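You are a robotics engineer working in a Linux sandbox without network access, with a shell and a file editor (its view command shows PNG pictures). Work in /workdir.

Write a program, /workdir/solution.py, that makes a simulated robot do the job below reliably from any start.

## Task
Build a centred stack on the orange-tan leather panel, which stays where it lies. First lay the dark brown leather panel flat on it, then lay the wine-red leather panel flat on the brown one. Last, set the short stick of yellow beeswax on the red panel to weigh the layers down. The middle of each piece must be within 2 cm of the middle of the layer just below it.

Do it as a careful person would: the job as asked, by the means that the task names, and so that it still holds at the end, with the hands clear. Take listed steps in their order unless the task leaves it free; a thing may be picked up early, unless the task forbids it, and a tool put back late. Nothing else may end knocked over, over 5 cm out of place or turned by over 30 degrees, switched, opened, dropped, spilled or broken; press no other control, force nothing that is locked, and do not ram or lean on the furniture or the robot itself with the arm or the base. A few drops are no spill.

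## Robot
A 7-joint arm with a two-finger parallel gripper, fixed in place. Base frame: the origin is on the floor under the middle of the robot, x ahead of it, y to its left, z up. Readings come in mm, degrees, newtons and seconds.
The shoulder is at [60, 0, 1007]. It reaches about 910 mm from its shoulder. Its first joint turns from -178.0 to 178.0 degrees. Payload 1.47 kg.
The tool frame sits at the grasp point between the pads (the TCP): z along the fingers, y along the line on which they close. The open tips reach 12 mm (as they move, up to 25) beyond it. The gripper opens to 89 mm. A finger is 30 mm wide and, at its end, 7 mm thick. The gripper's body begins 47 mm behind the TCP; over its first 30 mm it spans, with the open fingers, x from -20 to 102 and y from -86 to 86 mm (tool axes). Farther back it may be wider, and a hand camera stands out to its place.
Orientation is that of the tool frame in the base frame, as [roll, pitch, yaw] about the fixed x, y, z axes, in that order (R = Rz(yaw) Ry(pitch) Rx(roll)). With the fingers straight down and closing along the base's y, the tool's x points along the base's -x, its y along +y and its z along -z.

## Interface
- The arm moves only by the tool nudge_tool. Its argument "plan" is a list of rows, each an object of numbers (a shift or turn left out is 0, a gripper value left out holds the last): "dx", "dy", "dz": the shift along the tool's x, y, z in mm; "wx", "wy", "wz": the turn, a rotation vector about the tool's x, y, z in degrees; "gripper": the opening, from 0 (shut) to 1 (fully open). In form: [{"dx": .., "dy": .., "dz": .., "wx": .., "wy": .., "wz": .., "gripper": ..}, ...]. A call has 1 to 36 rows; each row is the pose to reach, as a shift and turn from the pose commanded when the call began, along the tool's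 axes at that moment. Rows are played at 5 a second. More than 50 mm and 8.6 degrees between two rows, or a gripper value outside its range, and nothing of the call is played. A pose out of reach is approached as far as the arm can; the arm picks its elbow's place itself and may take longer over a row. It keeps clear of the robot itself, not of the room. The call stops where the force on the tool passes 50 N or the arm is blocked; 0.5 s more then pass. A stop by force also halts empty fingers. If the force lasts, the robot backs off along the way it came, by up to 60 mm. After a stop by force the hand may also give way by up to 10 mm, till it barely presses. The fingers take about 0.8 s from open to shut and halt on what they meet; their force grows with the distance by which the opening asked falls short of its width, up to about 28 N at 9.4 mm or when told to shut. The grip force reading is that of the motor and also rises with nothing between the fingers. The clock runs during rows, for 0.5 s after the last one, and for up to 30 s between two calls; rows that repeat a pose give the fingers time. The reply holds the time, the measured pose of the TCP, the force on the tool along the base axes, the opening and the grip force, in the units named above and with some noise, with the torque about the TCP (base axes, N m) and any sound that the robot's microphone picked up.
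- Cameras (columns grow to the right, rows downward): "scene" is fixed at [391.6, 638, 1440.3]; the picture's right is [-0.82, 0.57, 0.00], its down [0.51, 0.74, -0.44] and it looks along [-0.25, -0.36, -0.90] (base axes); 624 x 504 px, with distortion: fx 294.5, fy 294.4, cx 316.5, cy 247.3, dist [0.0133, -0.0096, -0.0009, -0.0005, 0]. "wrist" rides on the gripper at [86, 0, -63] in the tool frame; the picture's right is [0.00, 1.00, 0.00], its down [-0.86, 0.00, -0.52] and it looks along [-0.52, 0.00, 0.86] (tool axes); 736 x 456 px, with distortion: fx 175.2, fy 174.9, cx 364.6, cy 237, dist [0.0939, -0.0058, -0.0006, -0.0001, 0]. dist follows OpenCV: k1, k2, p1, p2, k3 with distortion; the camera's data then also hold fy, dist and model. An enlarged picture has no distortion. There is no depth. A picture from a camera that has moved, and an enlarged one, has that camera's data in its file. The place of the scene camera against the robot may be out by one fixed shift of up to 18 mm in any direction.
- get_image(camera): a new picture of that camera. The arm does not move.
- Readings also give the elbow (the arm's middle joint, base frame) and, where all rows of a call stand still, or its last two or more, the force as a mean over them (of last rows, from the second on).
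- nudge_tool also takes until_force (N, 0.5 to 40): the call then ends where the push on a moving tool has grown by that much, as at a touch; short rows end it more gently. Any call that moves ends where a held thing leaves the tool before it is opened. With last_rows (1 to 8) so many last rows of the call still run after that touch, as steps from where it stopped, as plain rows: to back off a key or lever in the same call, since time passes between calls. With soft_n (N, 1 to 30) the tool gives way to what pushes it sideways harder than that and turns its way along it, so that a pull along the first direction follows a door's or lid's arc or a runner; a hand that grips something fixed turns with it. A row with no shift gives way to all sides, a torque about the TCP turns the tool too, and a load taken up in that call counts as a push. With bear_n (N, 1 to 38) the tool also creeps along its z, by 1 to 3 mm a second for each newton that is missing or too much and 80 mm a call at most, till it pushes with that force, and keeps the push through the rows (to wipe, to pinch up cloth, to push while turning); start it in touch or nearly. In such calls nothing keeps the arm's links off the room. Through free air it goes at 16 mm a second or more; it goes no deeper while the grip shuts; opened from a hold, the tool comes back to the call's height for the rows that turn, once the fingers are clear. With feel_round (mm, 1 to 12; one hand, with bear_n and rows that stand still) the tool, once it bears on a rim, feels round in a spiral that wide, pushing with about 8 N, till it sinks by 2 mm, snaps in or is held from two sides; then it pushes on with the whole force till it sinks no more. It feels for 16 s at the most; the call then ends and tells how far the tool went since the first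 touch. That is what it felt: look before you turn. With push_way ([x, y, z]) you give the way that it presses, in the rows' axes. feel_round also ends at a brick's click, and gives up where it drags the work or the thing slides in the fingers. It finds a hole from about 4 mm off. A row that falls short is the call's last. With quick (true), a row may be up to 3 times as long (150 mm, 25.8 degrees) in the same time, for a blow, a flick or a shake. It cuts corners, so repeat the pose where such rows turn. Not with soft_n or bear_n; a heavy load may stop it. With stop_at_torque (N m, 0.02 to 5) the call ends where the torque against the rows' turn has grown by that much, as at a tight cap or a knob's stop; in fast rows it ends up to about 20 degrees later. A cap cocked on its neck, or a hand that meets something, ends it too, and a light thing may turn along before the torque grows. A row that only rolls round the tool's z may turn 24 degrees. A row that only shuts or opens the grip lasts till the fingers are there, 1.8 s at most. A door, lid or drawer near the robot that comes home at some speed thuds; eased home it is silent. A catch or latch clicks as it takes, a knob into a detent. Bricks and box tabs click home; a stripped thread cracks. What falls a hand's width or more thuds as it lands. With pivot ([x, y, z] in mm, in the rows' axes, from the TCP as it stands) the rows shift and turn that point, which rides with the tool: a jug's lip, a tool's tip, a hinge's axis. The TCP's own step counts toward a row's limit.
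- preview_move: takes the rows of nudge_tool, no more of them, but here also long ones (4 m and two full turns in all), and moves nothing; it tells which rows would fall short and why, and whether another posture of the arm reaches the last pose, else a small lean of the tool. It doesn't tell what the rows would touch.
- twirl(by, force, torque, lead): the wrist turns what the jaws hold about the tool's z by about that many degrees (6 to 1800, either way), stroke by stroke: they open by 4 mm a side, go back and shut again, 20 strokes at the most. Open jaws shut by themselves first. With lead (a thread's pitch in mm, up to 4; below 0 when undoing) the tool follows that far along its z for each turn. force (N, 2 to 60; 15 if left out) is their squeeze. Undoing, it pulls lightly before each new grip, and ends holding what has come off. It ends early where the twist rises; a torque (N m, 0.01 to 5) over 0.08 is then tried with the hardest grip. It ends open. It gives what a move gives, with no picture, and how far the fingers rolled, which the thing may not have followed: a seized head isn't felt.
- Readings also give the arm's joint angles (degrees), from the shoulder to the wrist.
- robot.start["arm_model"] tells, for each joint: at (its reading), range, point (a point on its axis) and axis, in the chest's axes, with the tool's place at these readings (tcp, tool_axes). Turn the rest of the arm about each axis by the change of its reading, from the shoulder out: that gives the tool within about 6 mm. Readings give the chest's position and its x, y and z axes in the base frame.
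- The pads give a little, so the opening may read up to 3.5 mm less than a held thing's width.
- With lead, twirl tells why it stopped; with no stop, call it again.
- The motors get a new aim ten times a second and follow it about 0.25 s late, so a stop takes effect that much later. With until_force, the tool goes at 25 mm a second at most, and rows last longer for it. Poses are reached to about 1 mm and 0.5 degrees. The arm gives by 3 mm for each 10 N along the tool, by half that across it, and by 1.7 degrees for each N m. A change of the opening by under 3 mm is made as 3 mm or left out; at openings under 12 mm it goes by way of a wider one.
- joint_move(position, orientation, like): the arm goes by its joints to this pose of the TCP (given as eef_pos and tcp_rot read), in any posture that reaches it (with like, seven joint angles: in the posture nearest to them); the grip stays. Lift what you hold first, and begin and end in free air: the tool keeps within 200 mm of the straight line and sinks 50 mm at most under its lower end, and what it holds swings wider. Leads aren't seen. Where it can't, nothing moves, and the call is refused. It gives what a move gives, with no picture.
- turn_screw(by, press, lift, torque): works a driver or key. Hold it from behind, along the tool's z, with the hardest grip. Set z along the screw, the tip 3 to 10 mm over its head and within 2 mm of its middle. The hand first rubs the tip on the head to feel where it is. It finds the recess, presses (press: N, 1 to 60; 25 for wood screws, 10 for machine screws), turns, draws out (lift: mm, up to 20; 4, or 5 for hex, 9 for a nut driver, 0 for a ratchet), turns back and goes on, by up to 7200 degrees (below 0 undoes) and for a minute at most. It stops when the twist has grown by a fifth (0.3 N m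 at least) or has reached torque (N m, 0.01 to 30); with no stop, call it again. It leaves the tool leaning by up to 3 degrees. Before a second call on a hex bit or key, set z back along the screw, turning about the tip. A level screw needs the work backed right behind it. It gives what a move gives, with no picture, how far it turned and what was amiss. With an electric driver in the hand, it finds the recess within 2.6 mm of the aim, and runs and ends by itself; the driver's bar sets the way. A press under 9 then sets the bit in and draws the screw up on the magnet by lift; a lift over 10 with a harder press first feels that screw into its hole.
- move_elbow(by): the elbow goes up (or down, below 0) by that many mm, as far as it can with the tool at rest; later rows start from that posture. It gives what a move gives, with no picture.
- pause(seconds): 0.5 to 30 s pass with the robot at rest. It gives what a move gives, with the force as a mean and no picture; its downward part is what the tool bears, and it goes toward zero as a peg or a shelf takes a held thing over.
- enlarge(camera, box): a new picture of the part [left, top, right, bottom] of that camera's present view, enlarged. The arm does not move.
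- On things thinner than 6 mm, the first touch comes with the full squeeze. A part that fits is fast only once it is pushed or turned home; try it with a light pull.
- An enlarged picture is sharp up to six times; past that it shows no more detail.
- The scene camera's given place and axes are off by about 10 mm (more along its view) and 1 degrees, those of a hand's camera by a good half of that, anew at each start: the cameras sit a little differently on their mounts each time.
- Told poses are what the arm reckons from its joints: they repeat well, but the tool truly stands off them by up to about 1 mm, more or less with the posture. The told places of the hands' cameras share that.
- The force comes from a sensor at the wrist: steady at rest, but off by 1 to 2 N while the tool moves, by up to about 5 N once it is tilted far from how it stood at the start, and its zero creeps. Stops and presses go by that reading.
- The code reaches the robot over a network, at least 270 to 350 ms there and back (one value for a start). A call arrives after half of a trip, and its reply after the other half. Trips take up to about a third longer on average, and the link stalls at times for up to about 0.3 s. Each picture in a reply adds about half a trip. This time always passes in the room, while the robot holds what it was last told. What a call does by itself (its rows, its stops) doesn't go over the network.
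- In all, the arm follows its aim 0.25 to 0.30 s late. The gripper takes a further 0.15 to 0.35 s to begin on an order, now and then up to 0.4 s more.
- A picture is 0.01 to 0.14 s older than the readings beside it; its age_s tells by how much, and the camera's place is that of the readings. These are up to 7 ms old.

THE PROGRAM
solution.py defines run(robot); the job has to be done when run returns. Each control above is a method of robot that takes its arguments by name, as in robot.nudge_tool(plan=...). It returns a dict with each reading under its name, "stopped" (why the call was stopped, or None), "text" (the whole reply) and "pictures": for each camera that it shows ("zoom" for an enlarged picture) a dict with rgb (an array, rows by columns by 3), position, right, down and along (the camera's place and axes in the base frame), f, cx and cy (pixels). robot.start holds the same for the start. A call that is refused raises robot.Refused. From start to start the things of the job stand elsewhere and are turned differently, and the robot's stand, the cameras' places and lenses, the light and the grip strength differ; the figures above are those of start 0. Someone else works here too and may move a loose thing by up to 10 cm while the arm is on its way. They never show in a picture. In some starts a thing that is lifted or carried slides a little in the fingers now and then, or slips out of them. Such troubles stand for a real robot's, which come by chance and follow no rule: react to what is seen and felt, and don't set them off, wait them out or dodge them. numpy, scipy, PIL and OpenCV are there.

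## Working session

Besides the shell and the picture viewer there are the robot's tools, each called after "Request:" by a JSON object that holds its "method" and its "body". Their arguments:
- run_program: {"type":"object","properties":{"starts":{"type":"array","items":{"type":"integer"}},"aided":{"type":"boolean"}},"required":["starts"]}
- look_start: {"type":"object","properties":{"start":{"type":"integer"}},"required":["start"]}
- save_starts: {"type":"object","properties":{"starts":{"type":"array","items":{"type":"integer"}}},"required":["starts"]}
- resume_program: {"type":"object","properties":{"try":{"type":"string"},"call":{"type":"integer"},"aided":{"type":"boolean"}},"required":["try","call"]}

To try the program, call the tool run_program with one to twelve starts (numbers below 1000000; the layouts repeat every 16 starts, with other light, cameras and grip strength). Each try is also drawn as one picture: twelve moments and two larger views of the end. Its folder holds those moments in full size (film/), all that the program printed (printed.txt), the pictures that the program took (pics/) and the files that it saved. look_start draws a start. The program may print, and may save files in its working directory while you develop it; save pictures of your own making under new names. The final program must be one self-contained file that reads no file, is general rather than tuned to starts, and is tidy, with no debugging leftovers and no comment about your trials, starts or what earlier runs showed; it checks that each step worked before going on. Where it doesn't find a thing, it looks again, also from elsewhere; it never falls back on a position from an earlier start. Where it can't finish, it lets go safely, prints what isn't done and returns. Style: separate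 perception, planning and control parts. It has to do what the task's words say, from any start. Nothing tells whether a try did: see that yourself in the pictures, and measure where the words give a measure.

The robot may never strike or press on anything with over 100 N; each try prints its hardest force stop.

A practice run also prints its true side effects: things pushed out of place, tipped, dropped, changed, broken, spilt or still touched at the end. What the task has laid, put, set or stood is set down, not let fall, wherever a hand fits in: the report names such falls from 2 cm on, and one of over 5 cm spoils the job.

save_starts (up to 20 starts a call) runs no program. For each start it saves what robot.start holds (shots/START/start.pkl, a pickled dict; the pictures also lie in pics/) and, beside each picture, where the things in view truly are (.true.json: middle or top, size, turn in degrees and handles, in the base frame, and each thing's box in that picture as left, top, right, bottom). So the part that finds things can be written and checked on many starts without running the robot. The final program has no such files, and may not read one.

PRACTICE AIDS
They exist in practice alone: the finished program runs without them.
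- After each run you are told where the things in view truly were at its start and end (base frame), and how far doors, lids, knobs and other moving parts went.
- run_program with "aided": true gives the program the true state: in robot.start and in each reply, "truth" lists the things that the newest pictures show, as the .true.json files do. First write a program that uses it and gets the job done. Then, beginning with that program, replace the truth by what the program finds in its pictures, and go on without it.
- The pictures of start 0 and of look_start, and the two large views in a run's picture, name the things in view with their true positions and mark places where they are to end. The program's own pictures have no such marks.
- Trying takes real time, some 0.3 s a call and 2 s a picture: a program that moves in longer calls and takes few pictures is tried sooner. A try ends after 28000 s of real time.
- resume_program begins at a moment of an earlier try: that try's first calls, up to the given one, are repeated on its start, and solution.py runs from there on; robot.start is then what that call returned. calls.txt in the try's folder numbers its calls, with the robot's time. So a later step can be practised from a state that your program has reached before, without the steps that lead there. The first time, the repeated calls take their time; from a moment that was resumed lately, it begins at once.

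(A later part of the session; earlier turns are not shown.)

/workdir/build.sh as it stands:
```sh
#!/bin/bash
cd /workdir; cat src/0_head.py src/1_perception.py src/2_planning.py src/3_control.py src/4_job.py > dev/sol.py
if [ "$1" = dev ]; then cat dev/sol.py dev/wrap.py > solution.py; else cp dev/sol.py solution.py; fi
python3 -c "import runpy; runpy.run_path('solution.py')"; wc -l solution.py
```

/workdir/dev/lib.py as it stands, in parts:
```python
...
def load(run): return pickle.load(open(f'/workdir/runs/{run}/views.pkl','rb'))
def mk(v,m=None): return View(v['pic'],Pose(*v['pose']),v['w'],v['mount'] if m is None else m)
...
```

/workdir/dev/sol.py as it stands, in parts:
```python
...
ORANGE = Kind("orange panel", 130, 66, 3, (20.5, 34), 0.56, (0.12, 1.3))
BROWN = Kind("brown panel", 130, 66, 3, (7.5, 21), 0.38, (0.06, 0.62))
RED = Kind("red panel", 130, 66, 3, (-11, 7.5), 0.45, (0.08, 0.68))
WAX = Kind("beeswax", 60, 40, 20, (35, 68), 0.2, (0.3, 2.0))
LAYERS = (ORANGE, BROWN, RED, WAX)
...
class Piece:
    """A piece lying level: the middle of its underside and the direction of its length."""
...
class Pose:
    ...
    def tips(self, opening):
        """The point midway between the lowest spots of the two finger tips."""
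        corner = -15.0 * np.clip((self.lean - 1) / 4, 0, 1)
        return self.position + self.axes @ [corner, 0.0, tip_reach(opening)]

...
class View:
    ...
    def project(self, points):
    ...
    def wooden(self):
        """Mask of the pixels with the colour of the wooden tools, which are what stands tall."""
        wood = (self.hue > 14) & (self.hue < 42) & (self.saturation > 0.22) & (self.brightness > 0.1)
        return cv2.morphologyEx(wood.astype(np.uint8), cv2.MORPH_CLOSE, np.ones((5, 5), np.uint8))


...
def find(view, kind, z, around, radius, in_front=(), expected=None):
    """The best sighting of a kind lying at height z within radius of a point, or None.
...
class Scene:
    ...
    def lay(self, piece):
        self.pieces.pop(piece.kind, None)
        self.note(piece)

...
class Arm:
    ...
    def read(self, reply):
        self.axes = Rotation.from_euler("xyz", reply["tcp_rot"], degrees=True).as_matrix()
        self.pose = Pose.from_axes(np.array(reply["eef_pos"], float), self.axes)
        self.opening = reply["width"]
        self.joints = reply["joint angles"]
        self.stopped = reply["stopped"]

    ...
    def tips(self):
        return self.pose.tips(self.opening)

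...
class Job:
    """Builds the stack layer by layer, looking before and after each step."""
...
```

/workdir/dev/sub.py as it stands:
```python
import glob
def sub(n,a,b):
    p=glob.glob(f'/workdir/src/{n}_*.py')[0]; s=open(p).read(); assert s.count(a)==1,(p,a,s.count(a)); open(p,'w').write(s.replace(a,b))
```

View /workdir/pics/a.png

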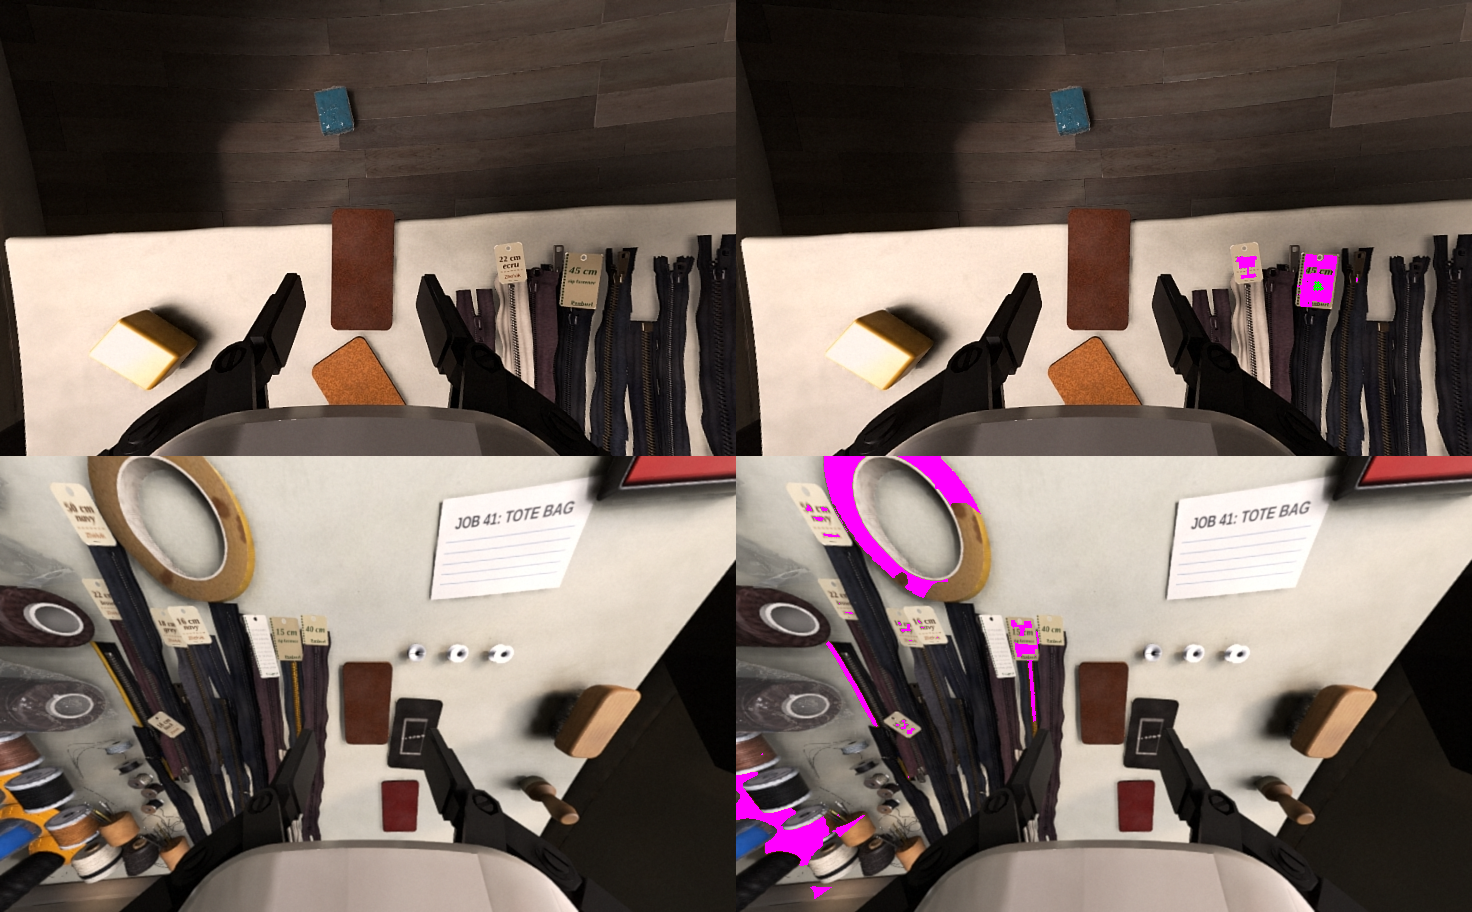

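```bash
cd /workdir && cat > dev/t7.py <<'EOF'
exec(open('/workdir/dev/lib.py').read())
import os
for d in sorted(glob.glob('runs/01[67]_*')+glob.glob('runs/02[23]_*'))[::2]:
    V,h=load(os.path.basename(d)); out={}
    for v in V[:8]:
        view=mk(v,V[-1]['mount'])
        for t in v['truth']:
            if t['name'] in('nail brush','felt dauber'):
                p=np.array([*t['centre'][:2],t['foot_top_z'][1]-3]); u,w=view.project(p[None])
                u,w=int(u[0]),int(w[0])
                if 3<u<730 and 3<w<450 and view.open_sight[w,u]: out.setdefault(t['name'][:4],[]).append(float(np.median(view.saturation[w-2:w+3,u-2:u+3])))
    print(d[5:],{k:np.round(np.percentile(x,[10,50]),2).tolist() for k,x in out.items()})
EOF
python3 dev/t7.py
```

```text
016_start25 {'felt': [0.3, 0.43], 'nail': [0.49, 0.49]}
016_start47 {'felt': [0.39, 0.5], 'nail': [0.4, 0.47]}
016_start58 {'felt': [0.22, 0.32], 'nail': [0.32, 0.39]}
016_start67 {'felt': [0.27, 0.35], 'nail': [0.38, 0.42]}
017_start104 {'felt': [0.28, 0.34], 'nail': [0.38, 0.38]}
017_start106 {'felt': [0.34, 0.49], 'nail': [0.54, 0.55]}
017_start108 {'felt': [0.23, 0.31], 'nail': [0.44, 0.47]}
017_start110 {'felt': [0.22, 0.44], 'nail': [0.38, 0.45]}
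022_start113 {'felt': [0.34, 0.39]}
022_start119 {'felt': [0.29, 0.43], 'nail': [0.34, 0.39]}
023_start114 {'felt': [0.32, 0.36], 'nail': [0.45, 0.46]}
023_start120 {'felt': [0.21, 0.21], 'nail': [0.28, 0.35]}
023_start127 {'felt': [0.37, 0.5], 'nail': [0.4, 0.46]}
```

```bash
cd /workdir && python3 - <<'EOF'
import sys
sys.path.insert(0,'dev')
from sub import sub
sub(1, 'fresh = view.wooden() * (view.brightness > 0.4) * view.open_sight', 'fresh = view.wooden() * (view.brightness > 0.4) * (view.saturation > 0.3) * view.open_sight')
EOF
./build.sh; cat > dev/force2.py <<'EOF'

# ---- dev: begin with the fanned stack known
_survey=Job.survey
def survey(self):
    s=self.search; self.search=lambda kind: None
    _survey(self); del self.search
    old=self.scene.pieces; self.scene.pieces={}
    z=self.scene.table
    for k,x,y,yaw in ((ORANGE,245,693,-42),(BROWN,252,703,-38)): self.scene.lay(Piece(k,np.array([x,y,z]),yaw))
    self.scene.lay(old[RED]); self.scene.lay(old[WAX]); self.map_is_stale=True
Job.survey=survey
EOF
cat dev/sol.py dev/force2.py dev/wrap.py > solution.py
```

```text
1424 solution.py
```

Request:
{"method": "resume_program", "body": {"try": "019_start1201", "call": 115, "aided": true}}

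```text
start 1201: the program crashed; ended at 210 s after 0 calls; force stops 0; side effects: none; picture: runs/024_start1201/film.png
truly, at the start (base frame, mm): stiff leather panel middle [144.0, 556.0, 761.0], turned -139.0 degrees; stiff leather panel middle [245.0, 693.0, 761.0], turned -132.0 degrees; stiff leather panel middle [377.0, 559.0, 761.0], turned -130.0 degrees; beeswax block middle [30.0, 528.0, 770.0], turned -124.0 degrees; felt dauber middle [186.0, 359.0, 787.0], turned -135.0 degrees; stiff leather panel middle [384.0, 443.0, 761.0], turned -137.0 degrees; nail brush middle [278.0, 267.0, 777.0], turned -45.0 degrees; two-way coil zip middle [408.0, 638.0, 764.0], turned -135.0 degrees; zip tape middle [447.0, 593.0, 762.0], turned to 0.0 degrees (shut 0.0, open 100.0); zip tape middle [373.0, 686.0, 762.0], turned to -0.0 degrees (shut 0.0, open 100.0); empty bobbin middle [416.0, 291.0, 766.0], turned -55.0 degrees; empty bobbin middle [451.0, 327.0, 766.0], turned -95.0 degrees; zip tape middle [485.0, 548.0, 762.0], turned to -0.0 degrees (shut 0.0, open 100.0); zip slider middle [446.0, 634.0, 762.0], slid to 0.0 (shut 0.0, open 103.0); zip tape middle [452.0, 631.0, 761.0], turned to 0.0 degrees (shut 0.0, open 100.0); zip tape middle [336.0, 733.0, 761.0], turned to 0.0 degrees (shut 0.0, open 100.0)
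truly, at the end (base frame, mm): stiff leather panel middle [252.0, 703.0, 764.0], turned -128.0 degrees; stiff leather panel middle [245.0, 693.0, 761.0], turned -132.0 degrees; stiff leather panel middle [270.0, 730.0, 767.0], turned -112.0 degrees; beeswax block middle [188.0, 633.0, 770.0], turned -52.0 degrees; zip pull middle [306.0, 768.0, 765.0], turned to -0.0 degrees (shut 0.0, open 165.0); zip tape middle [336.0, 733.0, 761.0], turned to 0.0 degrees (shut 0.0, open 100.0); zip slider middle [298.0, 776.0, 762.0], slid to -0.0 (shut 0.0, open 312.0); zip tape middle [295.0, 778.0, 762.0], turned to 0.0 degrees (shut 0.0, open 100.0); zip tape middle [373.0, 686.0, 762.0], turned to -0.0 degrees (shut 0.0, open 100.0); zip tape middle [349.0, 767.0, 763.0], turned to -0.0 degrees (shut 0.0, open 100.0); zip tape middle [302.0, 817.0, 764.0], turned to 0.0 degrees (shut 0.0, open 100.0); fine metal zip middle [393.0, 722.0, 764.0], turned -135.0 degrees; two-way coil zip middle [408.0, 638.0, 764.0], turned -135.0 degrees; zip tape middle [362.0, 785.0, 762.0], turned to 0.0 degrees (shut 0.0, open 100.0); zip tape middle [322.0, 831.0, 763.0], turned to -0.0 degrees (shut 0.0, open 100.0); zip tape middle [403.0, 739.0, 762.0], turned to -0.0 degrees (shut 0.0, open 100.0)
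truly, parts that move: zip tape turns from 0 (shut) to 100 (open) degrees: 0 at the start, 0 to 0 on the way, 0 at the end; zip tape turns from 0 (shut) to 100 (open) degrees: -0 at the start, -0 to -0 on the way, -0 at the end; zip tape turns from 0 (shut) to 100 (open) degrees: -0 at the start, -0 to -0 on the way, -0 at the end; zip slider slides from 0 (shut) to 103 (open) mm: 0 at the start, 0 to 0 on the way, 0 at the end; zip tape turns from 0 (shut) to 100 (open) degrees: 0 at the start, 0 to 0 on the way, 0 at the end; zip tape turns from 0 (shut) to 100 (open) degrees: 0 at the start, 0 to 0 on the way, 0 at the end; zip tape turns from 0 (shut) to 100 (open) degrees: 0 at the start, 0 to 0 on the way, 0 at the end; zip tape turns from 0 (shut) to 100 (open) degrees: -0 at the start, -0 to -0 on the way, -0 at the end
Traceback (most recent call last):
  File "solution.py", line 1484, in run
    try: _run(R())
         ~~~~^^^^^
  File "solution.py", line 1411, in run
    job = Job(robot)
  File "solution.py", line 1010, in __init__
    self.first_views = [View(robot.start["pictures"]["scene"]),
                             ~~~~~~~~~~~~~~~~~~~~~~~^^^^^^^^^
KeyError: 'scene'

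During handling of the above exception, another exception occurred:

Traceback (most recent call last):
  File "solution.py", line 1486, in run
    j=st['job']; _pk.dump((views,j.scene.clutter and j.scene.clutter.heights),open('views.pkl','wb'))
                                 ^^^^^^^
AttributeError: 'NoneType' object has no attribute 'scene'
```

```bash
cd /workdir && cat >> dev/force2.py <<'EOF'
_init=Job.__init__
def init(self,robot):
    st=dict(robot.pause(seconds=0.5)); st['pictures']={c:robot.get_image(camera=c)['pictures'][c] for c in('scene',)}
    st['pictures']['wrist']=robot.start['pictures']['wrist']
    st['arm_model']=robot.start.get('arm_model') or ARM_MODEL
    type(robot).start=st
    _init(self,robot)
Job.__init__=init
EOF
python3 - <<'EOF' >> dev/force2.py
import pickle,glob,numpy as np,json
s=pickle.load(open('/workdir/shots/1/start.pkl','rb'))
print('ARM_MODEL=',json.dumps(s['arm_model'],default=lambda a:np.asarray(a).tolist()))
EOF
cat dev/sol.py dev/force2.py dev/wrap.py > solution.py;  python3 -c "import runpy; runpy.run_path('solution.py')"
```

```text
Traceback (most recent call last):
  File "<string>", line 1, in <module>
    import runpy; runpy.run_path('solution.py')
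                  ~~~~~~~~~~~~~~^^^^^^^^^^^^^^^
  File "solution.py", line 1444, in <module>
    ARM_MODEL= {"at": [136.92, -11.54, -15.32, 122.33, -3.24, 68.85, -57.0], "range": [[-175.0, 175.0], [-116.0, 118.0], [-175.0, 175.0], [-3.0, 181.0], [-175.0, 175.0], [-95.0, 178.0], [-175.0, 175.0]], "point": [[60.0, 0.0, 0.0], [60.0, 0.0, 0.0], [102.8, -40.0, 287.1], [76.1, 4.0, 297.2], [-109.8, 297.5, 245.8], [-109.8, 297.5, 245.8], [-151.2, 361.1, 148.8]], "axis": [[0.0, 0.0, 1.0], [-0.683, -0.7304, 0.0], [0.1461, -0.1367, 0.9798], [-0.8478, -0.5276, 0.0529], [-0.5089, 0.7816, -0.3609], [-0.8381, -0.5456, 0.0002], [-0.0001, -0.0002, -1.0]], "slides": [false, false, false, false, false, false, false], "tcp": [-151.3, 361.1, -1.0], "tool_axes": [[-1.0, -0.0011, 0.0001], [-0.0011, 1.0, -0.0002], [-0.0001, -0.0002, -1.0]]}
                                                                                                                                                                                                                                                                                                                                                                                                                                                                                                                                                                                     ^^^^^
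NameError: name 'false' is not defined. Did you mean: 'False'?
```

Request:
{"method": "resume_program", "body": {"try": "019_start1201", "call": 115, "aided": true}}

```text
start 1201: the program crashed; ended at 210 s after 0 calls; force stops 0; side effects: none; picture: runs/025_start1201/film.png
truly, at the start (base frame, mm): stiff leather panel middle [144.0, 556.0, 761.0], turned -139.0 degrees; stiff leather panel middle [245.0, 693.0, 761.0], turned -132.0 degrees; stiff leather panel middle [377.0, 559.0, 761.0], turned -130.0 degrees; beeswax block middle [30.0, 528.0, 770.0], turned -124.0 degrees; felt dauber middle [186.0, 359.0, 787.0], turned -135.0 degrees; stiff leather panel middle [384.0, 443.0, 761.0], turned -137.0 degrees; nail brush middle [278.0, 267.0, 777.0], turned -45.0 degrees; two-way coil zip middle [408.0, 638.0, 764.0], turned -135.0 degrees; zip tape middle [447.0, 593.0, 762.0], turned to 0.0 degrees (shut 0.0, open 100.0); zip tape middle [373.0, 686.0, 762.0], turned to -0.0 degrees (shut 0.0, open 100.0); empty bobbin middle [416.0, 291.0, 766.0], turned -55.0 degrees; empty bobbin middle [451.0, 327.0, 766.0], turned -95.0 degrees; zip tape middle [485.0, 548.0, 762.0], turned to -0.0 degrees (shut 0.0, open 100.0); zip slider middle [446.0, 634.0, 762.0], slid to 0.0 (shut 0.0, open 103.0); zip tape middle [452.0, 631.0, 761.0], turned to 0.0 degrees (shut 0.0, open 100.0); zip tape middle [336.0, 733.0, 761.0], turned to 0.0 degrees (shut 0.0, open 100.0)
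truly, at the end (base frame, mm): stiff leather panel middle [252.0, 703.0, 764.0], turned -128.0 degrees; stiff leather panel middle [245.0, 693.0, 761.0], turned -132.0 degrees; stiff leather panel middle [270.0, 730.0, 767.0], turned -112.0 degrees; beeswax block middle [188.0, 633.0, 770.0], turned -52.0 degrees; zip pull middle [306.0, 768.0, 765.0], turned to -0.0 degrees (shut 0.0, open 165.0); zip tape middle [336.0, 733.0, 761.0], turned to 0.0 degrees (shut 0.0, open 100.0); zip slider middle [298.0, 776.0, 762.0], slid to -0.0 (shut 0.0, open 312.0); zip tape middle [295.0, 778.0, 762.0], turned to 0.0 degrees (shut 0.0, open 100.0); zip tape middle [373.0, 686.0, 762.0], turned to -0.0 degrees (shut 0.0, open 100.0); zip tape middle [349.0, 767.0, 763.0], turned to -0.0 degrees (shut 0.0, open 100.0); zip tape middle [302.0, 817.0, 764.0], turned to 0.0 degrees (shut 0.0, open 100.0); fine metal zip middle [393.0, 722.0, 764.0], turned -135.0 degrees; two-way coil zip middle [408.0, 638.0, 764.0], turned -135.0 degrees; zip tape middle [362.0, 785.0, 762.0], turned to 0.0 degrees (shut 0.0, open 100.0); zip tape middle [322.0, 831.0, 763.0], turned to -0.0 degrees (shut 0.0, open 100.0); zip tape middle [403.0, 739.0, 762.0], turned to -0.0 degrees (shut 0.0, open 100.0)
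truly, parts that move: zip tape turns from 0 (shut) to 100 (open) degrees: 0 at the start, 0 to 0 on the way, 0 at the end; zip tape turns from 0 (shut) to 100 (open) degrees: -0 at the start, -0 to -0 on the way, -0 at the end; zip tape turns from 0 (shut) to 100 (open) degrees: -0 at the start, -0 to -0 on the way, -0 at the end; zip slider slides from 0 (shut) to 103 (open) mm: 0 at the start, 0 to 0 on the way, 0 at the end; zip tape turns from 0 (shut) to 100 (open) degrees: 0 at the start, 0 to 0 on the way, 0 at the end; zip tape turns from 0 (shut) to 100 (open) degrees: 0 at the start, 0 to 0 on the way, 0 at the end; zip pull turns from 0 (shut) to 165 (open) degrees: -0 at the start, -0 to -0 on the way, -0 at the end; zip slider slides from 0 (shut) to 312 (open) mm: -0 at the start, -0 to -0 on the way, -0 at the end
Traceback (most recent call last):
  File "solution.py", line 1444, in <module>
    ARM_MODEL= {"at": [136.92, -11.54, -15.32, 122.33, -3.24, 68.85, -57.0], "range": [[-175.0, 175.0], [-116.0, 118.0], [-175.0, 175.0], [-3.0, 181.0], [-175.0, 175.0], [-95.0, 178.0], [-175.0, 175.0]], "point": [[60.0, 0.0, 0.0], [60.0, 0.0, 0.0], [102.8, -40.0, 287.1], [76.1, 4.0, 297.2], [-109.8, 297.5, 245.8], [-109.8, 297.5, 245.8], [-151.2, 361.1, 148.8]], "axis": [[0.0, 0.0, 1.0], [-0.683, -0.7304, 0.0], [0.1461, -0.1367, 0.9798], [-0.8478, -0.5276, 0.0529], [-0.5089, 0.7816, -0.3609], [-0.8381, -0.5456, 0.0002], [-0.0001, -0.0002, -1.0]], "slides": [false, false, false, false, false, false, false], "tcp": [-151.3, 361.1, -1.0], "tool_axes": [[-1.0, -0.0011, 0.0001], [-0.0011, 1.0, -0.0002], [-0.0001, -0.0002, -1.0]]}
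                                                                                                                                                                                                                                                                                                                                                                                                                                                                                                                                                                                     ^^^^^
NameError: name 'false' is not defined. Did you mean: 'False'?
```

```bash
cd /workdir && sed -i '/^ARM_MODEL/s/false/False/g' dev/force2.py && cat dev/sol.py dev/force2.py dev/wrap.py > solution.py &&  python3 -c "import runpy; runpy.run_path('solution.py')" && echo ok
```

```text
ok
```

Request:
{"method": "resume_program", "body": {"try": "019_start1201", "call": 115, "aided": true}}

```text
start 1201: the program ran to its end; ended at 258 s after 37 calls; force stops 0; side effects: none; picture: runs/026_start1201/film.png
truly, at the start (base frame, mm): stiff leather panel middle [144.0, 556.0, 761.0], turned -139.0 degrees; stiff leather panel middle [245.0, 693.0, 761.0], turned -132.0 degrees; stiff leather panel middle [377.0, 559.0, 761.0], turned -130.0 degrees; beeswax block middle [30.0, 528.0, 770.0], turned -124.0 degrees; felt dauber middle [186.0, 359.0, 787.0], turned -135.0 degrees; stiff leather panel middle [384.0, 443.0, 761.0], turned -137.0 degrees; nail brush middle [278.0, 267.0, 777.0], turned -45.0 degrees; two-way coil zip middle [408.0, 638.0, 764.0], turned -135.0 degrees; zip tape middle [447.0, 593.0, 762.0], turned to 0.0 degrees (shut 0.0, open 100.0); zip tape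 middle [373.0, 686.0, 762.0], turned to -0.0 degrees (shut 0.0, open 100.0); empty bobbin middle [416.0, 291.0, 766.0], turned -55.0 degrees; empty bobbin middle [451.0, 327.0, 766.0], turned -95.0 degrees; zip tape middle [485.0, 548.0, 762.0], turned to -0.0 degrees (shut 0.0, open 100.0); zip slider middle [446.0, 634.0, 762.0], slid to 0.0 (shut 0.0, open 103.0); zip tape middle [452.0, 631.0, 761.0], turned to 0.0 degrees (shut 0.0, open 100.0); zip tape middle [336.0, 733.0, 761.0], turned to 0.0 degrees (shut 0.0, open 100.0)
truly, at the end (base frame, mm): stiff leather panel middle [252.0, 703.0, 764.0], turned -128.0 degrees; stiff leather panel middle [245.0, 693.0, 761.0], turned -132.0 degrees; stiff leather panel middle [270.0, 730.0, 767.0], turned -112.0 degrees; beeswax block middle [188.0, 633.0, 770.0], turned -52.0 degrees; felt dauber middle [186.0, 359.0, 787.0], turned -135.0 degrees; nail brush middle [278.0, 267.0, 777.0], turned -45.0 degrees
truly, parts that move: zip tape turns from 0 (shut) to 100 (open) degrees: 0 at the start, 0 to 0 on the way, 0 at the end; zip tape turns from 0 (shut) to 100 (open) degrees: -0 at the start, -0 to -0 on the way, -0 at the end; zip tape turns from 0 (shut) to 100 (open) degrees: -0 at the start, -0 to -0 on the way, -0 at the end; zip slider slides from 0 (shut) to 103 (open) mm: 0 at the start, 0 to 0 on the way, 0 at the end; zip tape turns from 0 (shut) to 100 (open) degrees: 0 at the start, 0 to 0 on the way, 0 at the end; zip tape turns from 0 (shut) to 100 (open) degrees: 0 at the start, 0 to 0 on the way, 0 at the end; zip pull turns from 0 (shut) to 165 (open) degrees: -0 at the start, -0 to -0 on the way, -0 at the end; zip slider slides from 0 (shut) to 312 (open) mm: -0 at the start, -0 to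 -0 on the way, -0 at the end
Stopped: too few views of the panels to calibrate the hand camera.
Not done: laying the brown panel, the red panel, the beeswax.
```

```bash
cd /workdir && cat > dev/t8.py <<'EOF'
exec(open('/workdir/dev/lib.py').read())
V,h=load('026_start1201')
for i,v in enumerate(V):
    view=mk(v); out=[]
    for k in LAYERS:
        s=find(view,k,760.,np.array([60,0,1007.]),870.)
        if s is not None and s.strong: out.append((k.name[:3],*np.round(s.piece.base[:2]).astype(int).tolist(),round(s.score,2)))
    print(i,np.round(view.hand.tips(v['w'])).tolist(),round(view.hand.yaw),out)
EOF
python3 dev/t8.py
```

```text
0 [228.0, 684.0, 949.0] 76 [('red', 269, 724, 0.94), ('bee', 190, 630, 0.89)]
1 [60.0, 582.0, 949.0] 90 [('red', 265, 722, 0.97), ('bee', 183, 627, 0.96)]
2 [474.0, 410.0, 949.0] 45 [('red', 275, 713, 0.95), ('bee', 199, 615, 0.86)]
3 [-354.0, 411.0, 943.0] 135 [('bee', 171, 624, 0.89)]
4 [642.0, -2.0, 950.0] 0 [('bee', 202, 600, 0.82)]
5 [469.0, -414.0, 949.0] -45 []
6 [60.0, -582.0, 949.0] -90 []
7 [-352.0, -411.0, 950.0] -135 []
8 [-60.0, 100.0, 937.0] 153 []
9 [-60.0, 101.0, 937.0] 153 []
10 [-60.0, 101.0, 937.0] 153 []
11 [-60.0, 101.0, 937.0] 153 []
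12 [-60.0, 101.0, 937.0] 153 []
13 [-60.0, 101.0, 937.0] 153 []
```

```bash
cd /workdir && ls && wc -l src/* && cat build.sh && cat src/0_head.py && cat src/3_control.py
```

```text
build.sh
dev
pics
runs
shots
solution.py
src
start0
  148 src/0_head.py
  441 src/1_perception.py
  291 src/2_planning.py
  115 src/3_control.py
  429 src/4_job.py
 1424 total
#!/bin/bash
cd /workdir; cat src/0_head.py src/1_perception.py src/2_planning.py src/3_control.py src/4_job.py > dev/sol.py
if [ "$1" = dev ]; then cat dev/sol.py dev/wrap.py > solution.py; else cp dev/sol.py solution.py; fi
python3 -c "import runpy; runpy.run_path('solution.py')"; wc -l solution.py
"""Stack the brown and the red leather panel on the orange one and weigh them down with the wax.

Perception finds the pieces by colour and outline in the hand camera's pictures, calibrates that
camera on them and maps the clutter. Planning picks a grip, a lean of the hand and a low route that
are within reach and clear of the clutter. Control plays the moves and stops them by touch.
Lengths are in mm and angles in degrees, in the base frame unless said otherwise.
"""
import functools
import itertools
from dataclasses import dataclass, replace

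import cv2
import numpy as np
from scipy.optimize import least_squares
from scipy.spatial.transform import Rotation

# ======================================================================================
# The things, the hand and their geometry
# ======================================================================================

UP = np.array([0.0, 0.0, 1.0])
USUAL_TABLE_HEIGHT = 760.0   # for the first looks only; the table is then felt for
FULL_OPENING = 89.0


@dataclass(frozen=True)
class Kind:
    """A piece's size and its colour against the white cloth (hue in degrees, red at 0)."""
    name: str
    length: float
    width: float
    height: float
    hue: tuple
    saturation: float
    brightness: tuple

    @property
    def flat(self):
        return self.height < 6


ORANGE = Kind("orange panel", 130, 66, 3, (20.5, 34), 0.56, (0.12, 1.3))
BROWN = Kind("brown panel", 130, 66, 3, (7.5, 21), 0.38, (0.06, 0.62))
RED = Kind("red panel", 130, 66, 3, (-11, 7.5), 0.45, (0.08, 0.68))
WAX = Kind("beeswax", 60, 40, 20, (35, 68), 0.2, (0.3, 2.0))
LAYERS = (ORANGE, BROWN, RED, WAX)


def wrap(angle, period=360.0):
    return (angle + period / 2) % period - period / 2


def heading(yaw):
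    return np.array([np.cos(np.radians(yaw)), np.sin(np.radians(yaw)), 0.0])


def gap(a, b):
    """Level distance between two points."""
    return float(np.hypot(a[0] - b[0], a[1] - b[1]))


@dataclass(frozen=True, eq=False)
class Piece:
    """A piece lying level: the middle of its underside and the direction of its length."""
    kind: Kind
    base: np.ndarray
    yaw: float

    def points(self, along, across, up=0.0):
        along, across, up = (np.asarray(v, float)[..., None] for v in (along, across, up))
        return self.base + along * heading(self.yaw) + across * heading(self.yaw + 90) + up * UP

    def corners(self, margin=0.0):
        a, b = self.kind.length / 2 + margin, self.kind.width / 2 + margin
        return self.points(*np.array(list(itertools.product((-a, a), (-b, b), (0, self.kind.height)))).T)

    def grid(self, step, margin=0.0, up=0.0):
        a, b = self.kind.length / 2 + margin, self.kind.width / 2 + margin
        along, across = np.meshgrid(np.linspace(-a, a, int(2 * a / step) + 2),
                                    np.linspace(-b, b, int(2 * b / step) + 2))
        return self.points(along.ravel(), across.ravel(), up)

    def outside_by(self, points):
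        """How far the points lie outside the outline, seen from above (below 0: inside)."""
        offset = points - self.base
        return np.maximum(np.abs(offset @ heading(self.yaw)) - self.kind.length / 2,
                          np.abs(offset @ heading(self.yaw + 90)) - self.kind.width / 2)

    def at_height(self, z):
        return replace(self, base=np.array([self.base[0], self.base[1], z]))

    @property
    def top(self):
        return self.base[2] + self.kind.height


def tip_reach(opening):
    """How far the finger tips stand beyond the TCP; they swing forward as they close."""
    return np.sqrt(55.0 ** 2 - (opening / 2 - 8.5) ** 2) - 29.6


@dataclass(frozen=True, eq=False)
class Pose:
    """A pose of the TCP. The fingers point down and lean towards yaw; bank raises the left one."""
    position: np.ndarray
    yaw: float
    lean: float
    bank: float = 0.0

    @property
    def axes(self):
        c, s = np.cos(np.radians(self.bank)), np.sin(np.radians(self.bank))
        ahead, right = heading(self.yaw), heading(self.yaw - 90)
        side, up = c * right - s * UP, c * UP + s * right
        c, s = np.cos(np.radians(self.lean)), np.sin(np.radians(self.lean))
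        return np.column_stack([c * ahead + s * up, side, s * ahead - c * up])

    def tips(self, opening):
        """The point midway between the lowest spots of the two finger tips."""
        corner = -15.0 * np.clip((self.lean - 1) / 4, 0, 1)
        return self.position + self.axes @ [corner, 0.0, tip_reach(opening)]

    def shifted(self, shift):
        return replace(self, position=self.position + shift)

    @staticmethod
    def with_tips_at(point, yaw, lean, opening, bank=0.0):
        return Pose(point - Pose(np.zeros(3), yaw, lean, bank).tips(opening), yaw, lean, bank)

    @staticmethod
    def from_axes(position, axes):
        side = axes[:, 1]
        yaw = wrap(np.degrees(np.arctan2(side[1], side[0])) + 90)
        lean = np.degrees(np.arcsin(axes[:, 2] @ heading(yaw)))
        return Pose(position, yaw, lean, np.degrees(np.arcsin(-side[2])))


def hand_parts(opening):
    """Corner points, in the tool frame, of convex parts that cover the fingers and the palm."""
    inner, end = opening / 2, tip_reach(opening)
    finger = [(inner, end), (inner + 7, end), (inner + 14, end - 8), (inner + 14, end - 44), (inner, end - 44)]
    links = [(inner, end - 40), (inner + 18, end - 42), (inner + 46, end - 75), (12, -62)]
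    parts = [[(x, side * y, z) for x in (-16, 16) for y, z in outline]
             for outline in (finger, links) for side in (-1, 1)]
    parts.append(list(itertools.product((-22, 22), (-52, 52), (-44, -80))))
    return [np.array(part, float) for part in parts]


# ======================================================================================
# Control
# ======================================================================================

class Stuck(Exception):
    """The job can't go on."""


class Arm:
    """Moves of the hand in the base frame, on top of the robot's calls."""
    ROWS_PER_CALL = 22

    def __init__(self, robot):
        self.robot = robot
        self.reach = Reach(robot.start)
        self.read(robot.start)

    def read(self, reply):
        self.axes = Rotation.from_euler("xyz", reply["tcp_rot"], degrees=True).as_matrix()
        self.pose = Pose.from_axes(np.array(reply["eef_pos"], float), self.axes)
        self.opening = reply["width"]
        self.joints = reply["joint angles"]
        self.stopped = reply["stopped"]

    @property
    def tips(self):
        return self.pose.tips(self.opening)

    def holds(self, span):
        return -6 < self.opening - span < 4

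    def look(self, mount):
        return View(self.robot.get_image(camera="wrist")["pictures"]["wrist"], self.pose, self.opening, mount)

    def row(self, pose, opening=None):
        shift = self.axes.T @ (pose.position - self.pose.position)
        turn = Rotation.from_matrix(self.axes.T @ pose.axes).as_rotvec(degrees=True)
        row = dict(zip(("dx", "dy", "dz", "wx", "wy", "wz"), map(float, (*shift, *turn))))
        if opening is not None:
            row["gripper"] = float(np.clip(opening / FULL_OPENING, 0, 1))
        return row

    def line_to(self, pose, step=40.0):
        last_joint = self.joints[6]
        twist = wrap(self.reach.twist(self.pose) + last_joint) - last_joint
        return self.reach.line(self.pose, pose, step, twist)

    def follow(self, poses, opening=None, **options):
        """Plays the poses; tells whether the hand got to the last one without a stop."""
        for first in range(0, len(poses), self.ROWS_PER_CALL):
            part = poses[first:first + self.ROWS_PER_CALL]
            self.read(self.robot.nudge_tool(plan=[self.row(pose, opening) for pose in part], **options))
            if self.stopped or not self.is_at(part[-1]):
                return False
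        return True

    def is_at(self, pose):
        return np.linalg.norm(pose.position - self.pose.position) < 4.5 and abs(wrap(pose.yaw - self.pose.yaw)) < 3

    def can_follow(self, poses):
        picked = np.unique(np.linspace(0, len(poses) - 1, 30).round().astype(int))
        return not self.robot.preview_move(plan=[self.row(poses[i]) for i in picked]).get("would fall short")

    def move(self, pose, opening=None, step=40.0, **options):
        return self.follow(self.line_to(pose, step), opening, **options)

    def rise_to(self, z, opening=None):
        """Takes the finger tips up to a height, if they are lower."""
        missing = z - self.tips[2]
        if missing > 2:
            first = self.pose.shifted(UP * min(missing, 40.0))
            last = self.reach.brought_in(self.pose.shifted(UP * missing))
            self.follow(self.line_to(self.reach.brought_in(first), 20.0)
                        + self.reach.line(self.reach.brought_in(first), last), opening)

    def swing(self, pose):
        """Goes to a pose high in free air by the joints, ending with the elbow up."""
        like = [self.reach.azimuth(pose.position), 20, 0, 100, 0, 60, -self.reach.twist(pose)]
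        angles = Rotation.from_matrix(pose.axes).as_euler("xyz", degrees=True)
        try:
            self.read(self.robot.joint_move(position=pose.position.tolist(), orientation=angles.tolist(),
                                            like=[float(angle) for angle in like]))
        except self.robot.Refused:
            return self.move(pose)
        return self.is_at(pose)

    def set_opening(self, opening):
        self.follow([self.pose] * 2, opening)

    def lower_gently(self, pose, opening=None):
        """Goes down to a pose, ready to stop at a touch; tells whether it got there."""
        return any(self.move(pose, opening, step=5.0, until_force=4) for _ in range(2))

    def touch_down(self, pose):
        """Goes down towards a pose until something bears the hand; tells whether anything does."""
        for _ in range(4):
            before = self.pose.position[2]
            if self.move(pose, step=2.0, until_force=2.5) or not self.stopped:
                return False
            if before - self.pose.position[2] < 1.0:
                break
        return True

    def pinch(self, span):
        """Shuts the fingers on a piece, drawing the hand back as their tips swing forward."""
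        start, rows = self.pose, []
        steps = np.arange(self.opening - 4.0, span + 2.0, -4.0)
        for width, asked in [(width, width) for width in steps] + [(span, span - 11.0)]:
            back = max(0.0, tip_reach(width) - tip_reach(self.opening) - 0.4)
            pose = start.shifted(-back * start.axes[:, 2])
            rows += [self.row(pose, asked), self.row(pose, asked)]
        self.read(self.robot.nudge_tool(plan=rows + rows[-1:]))
        return self.holds(span)
```

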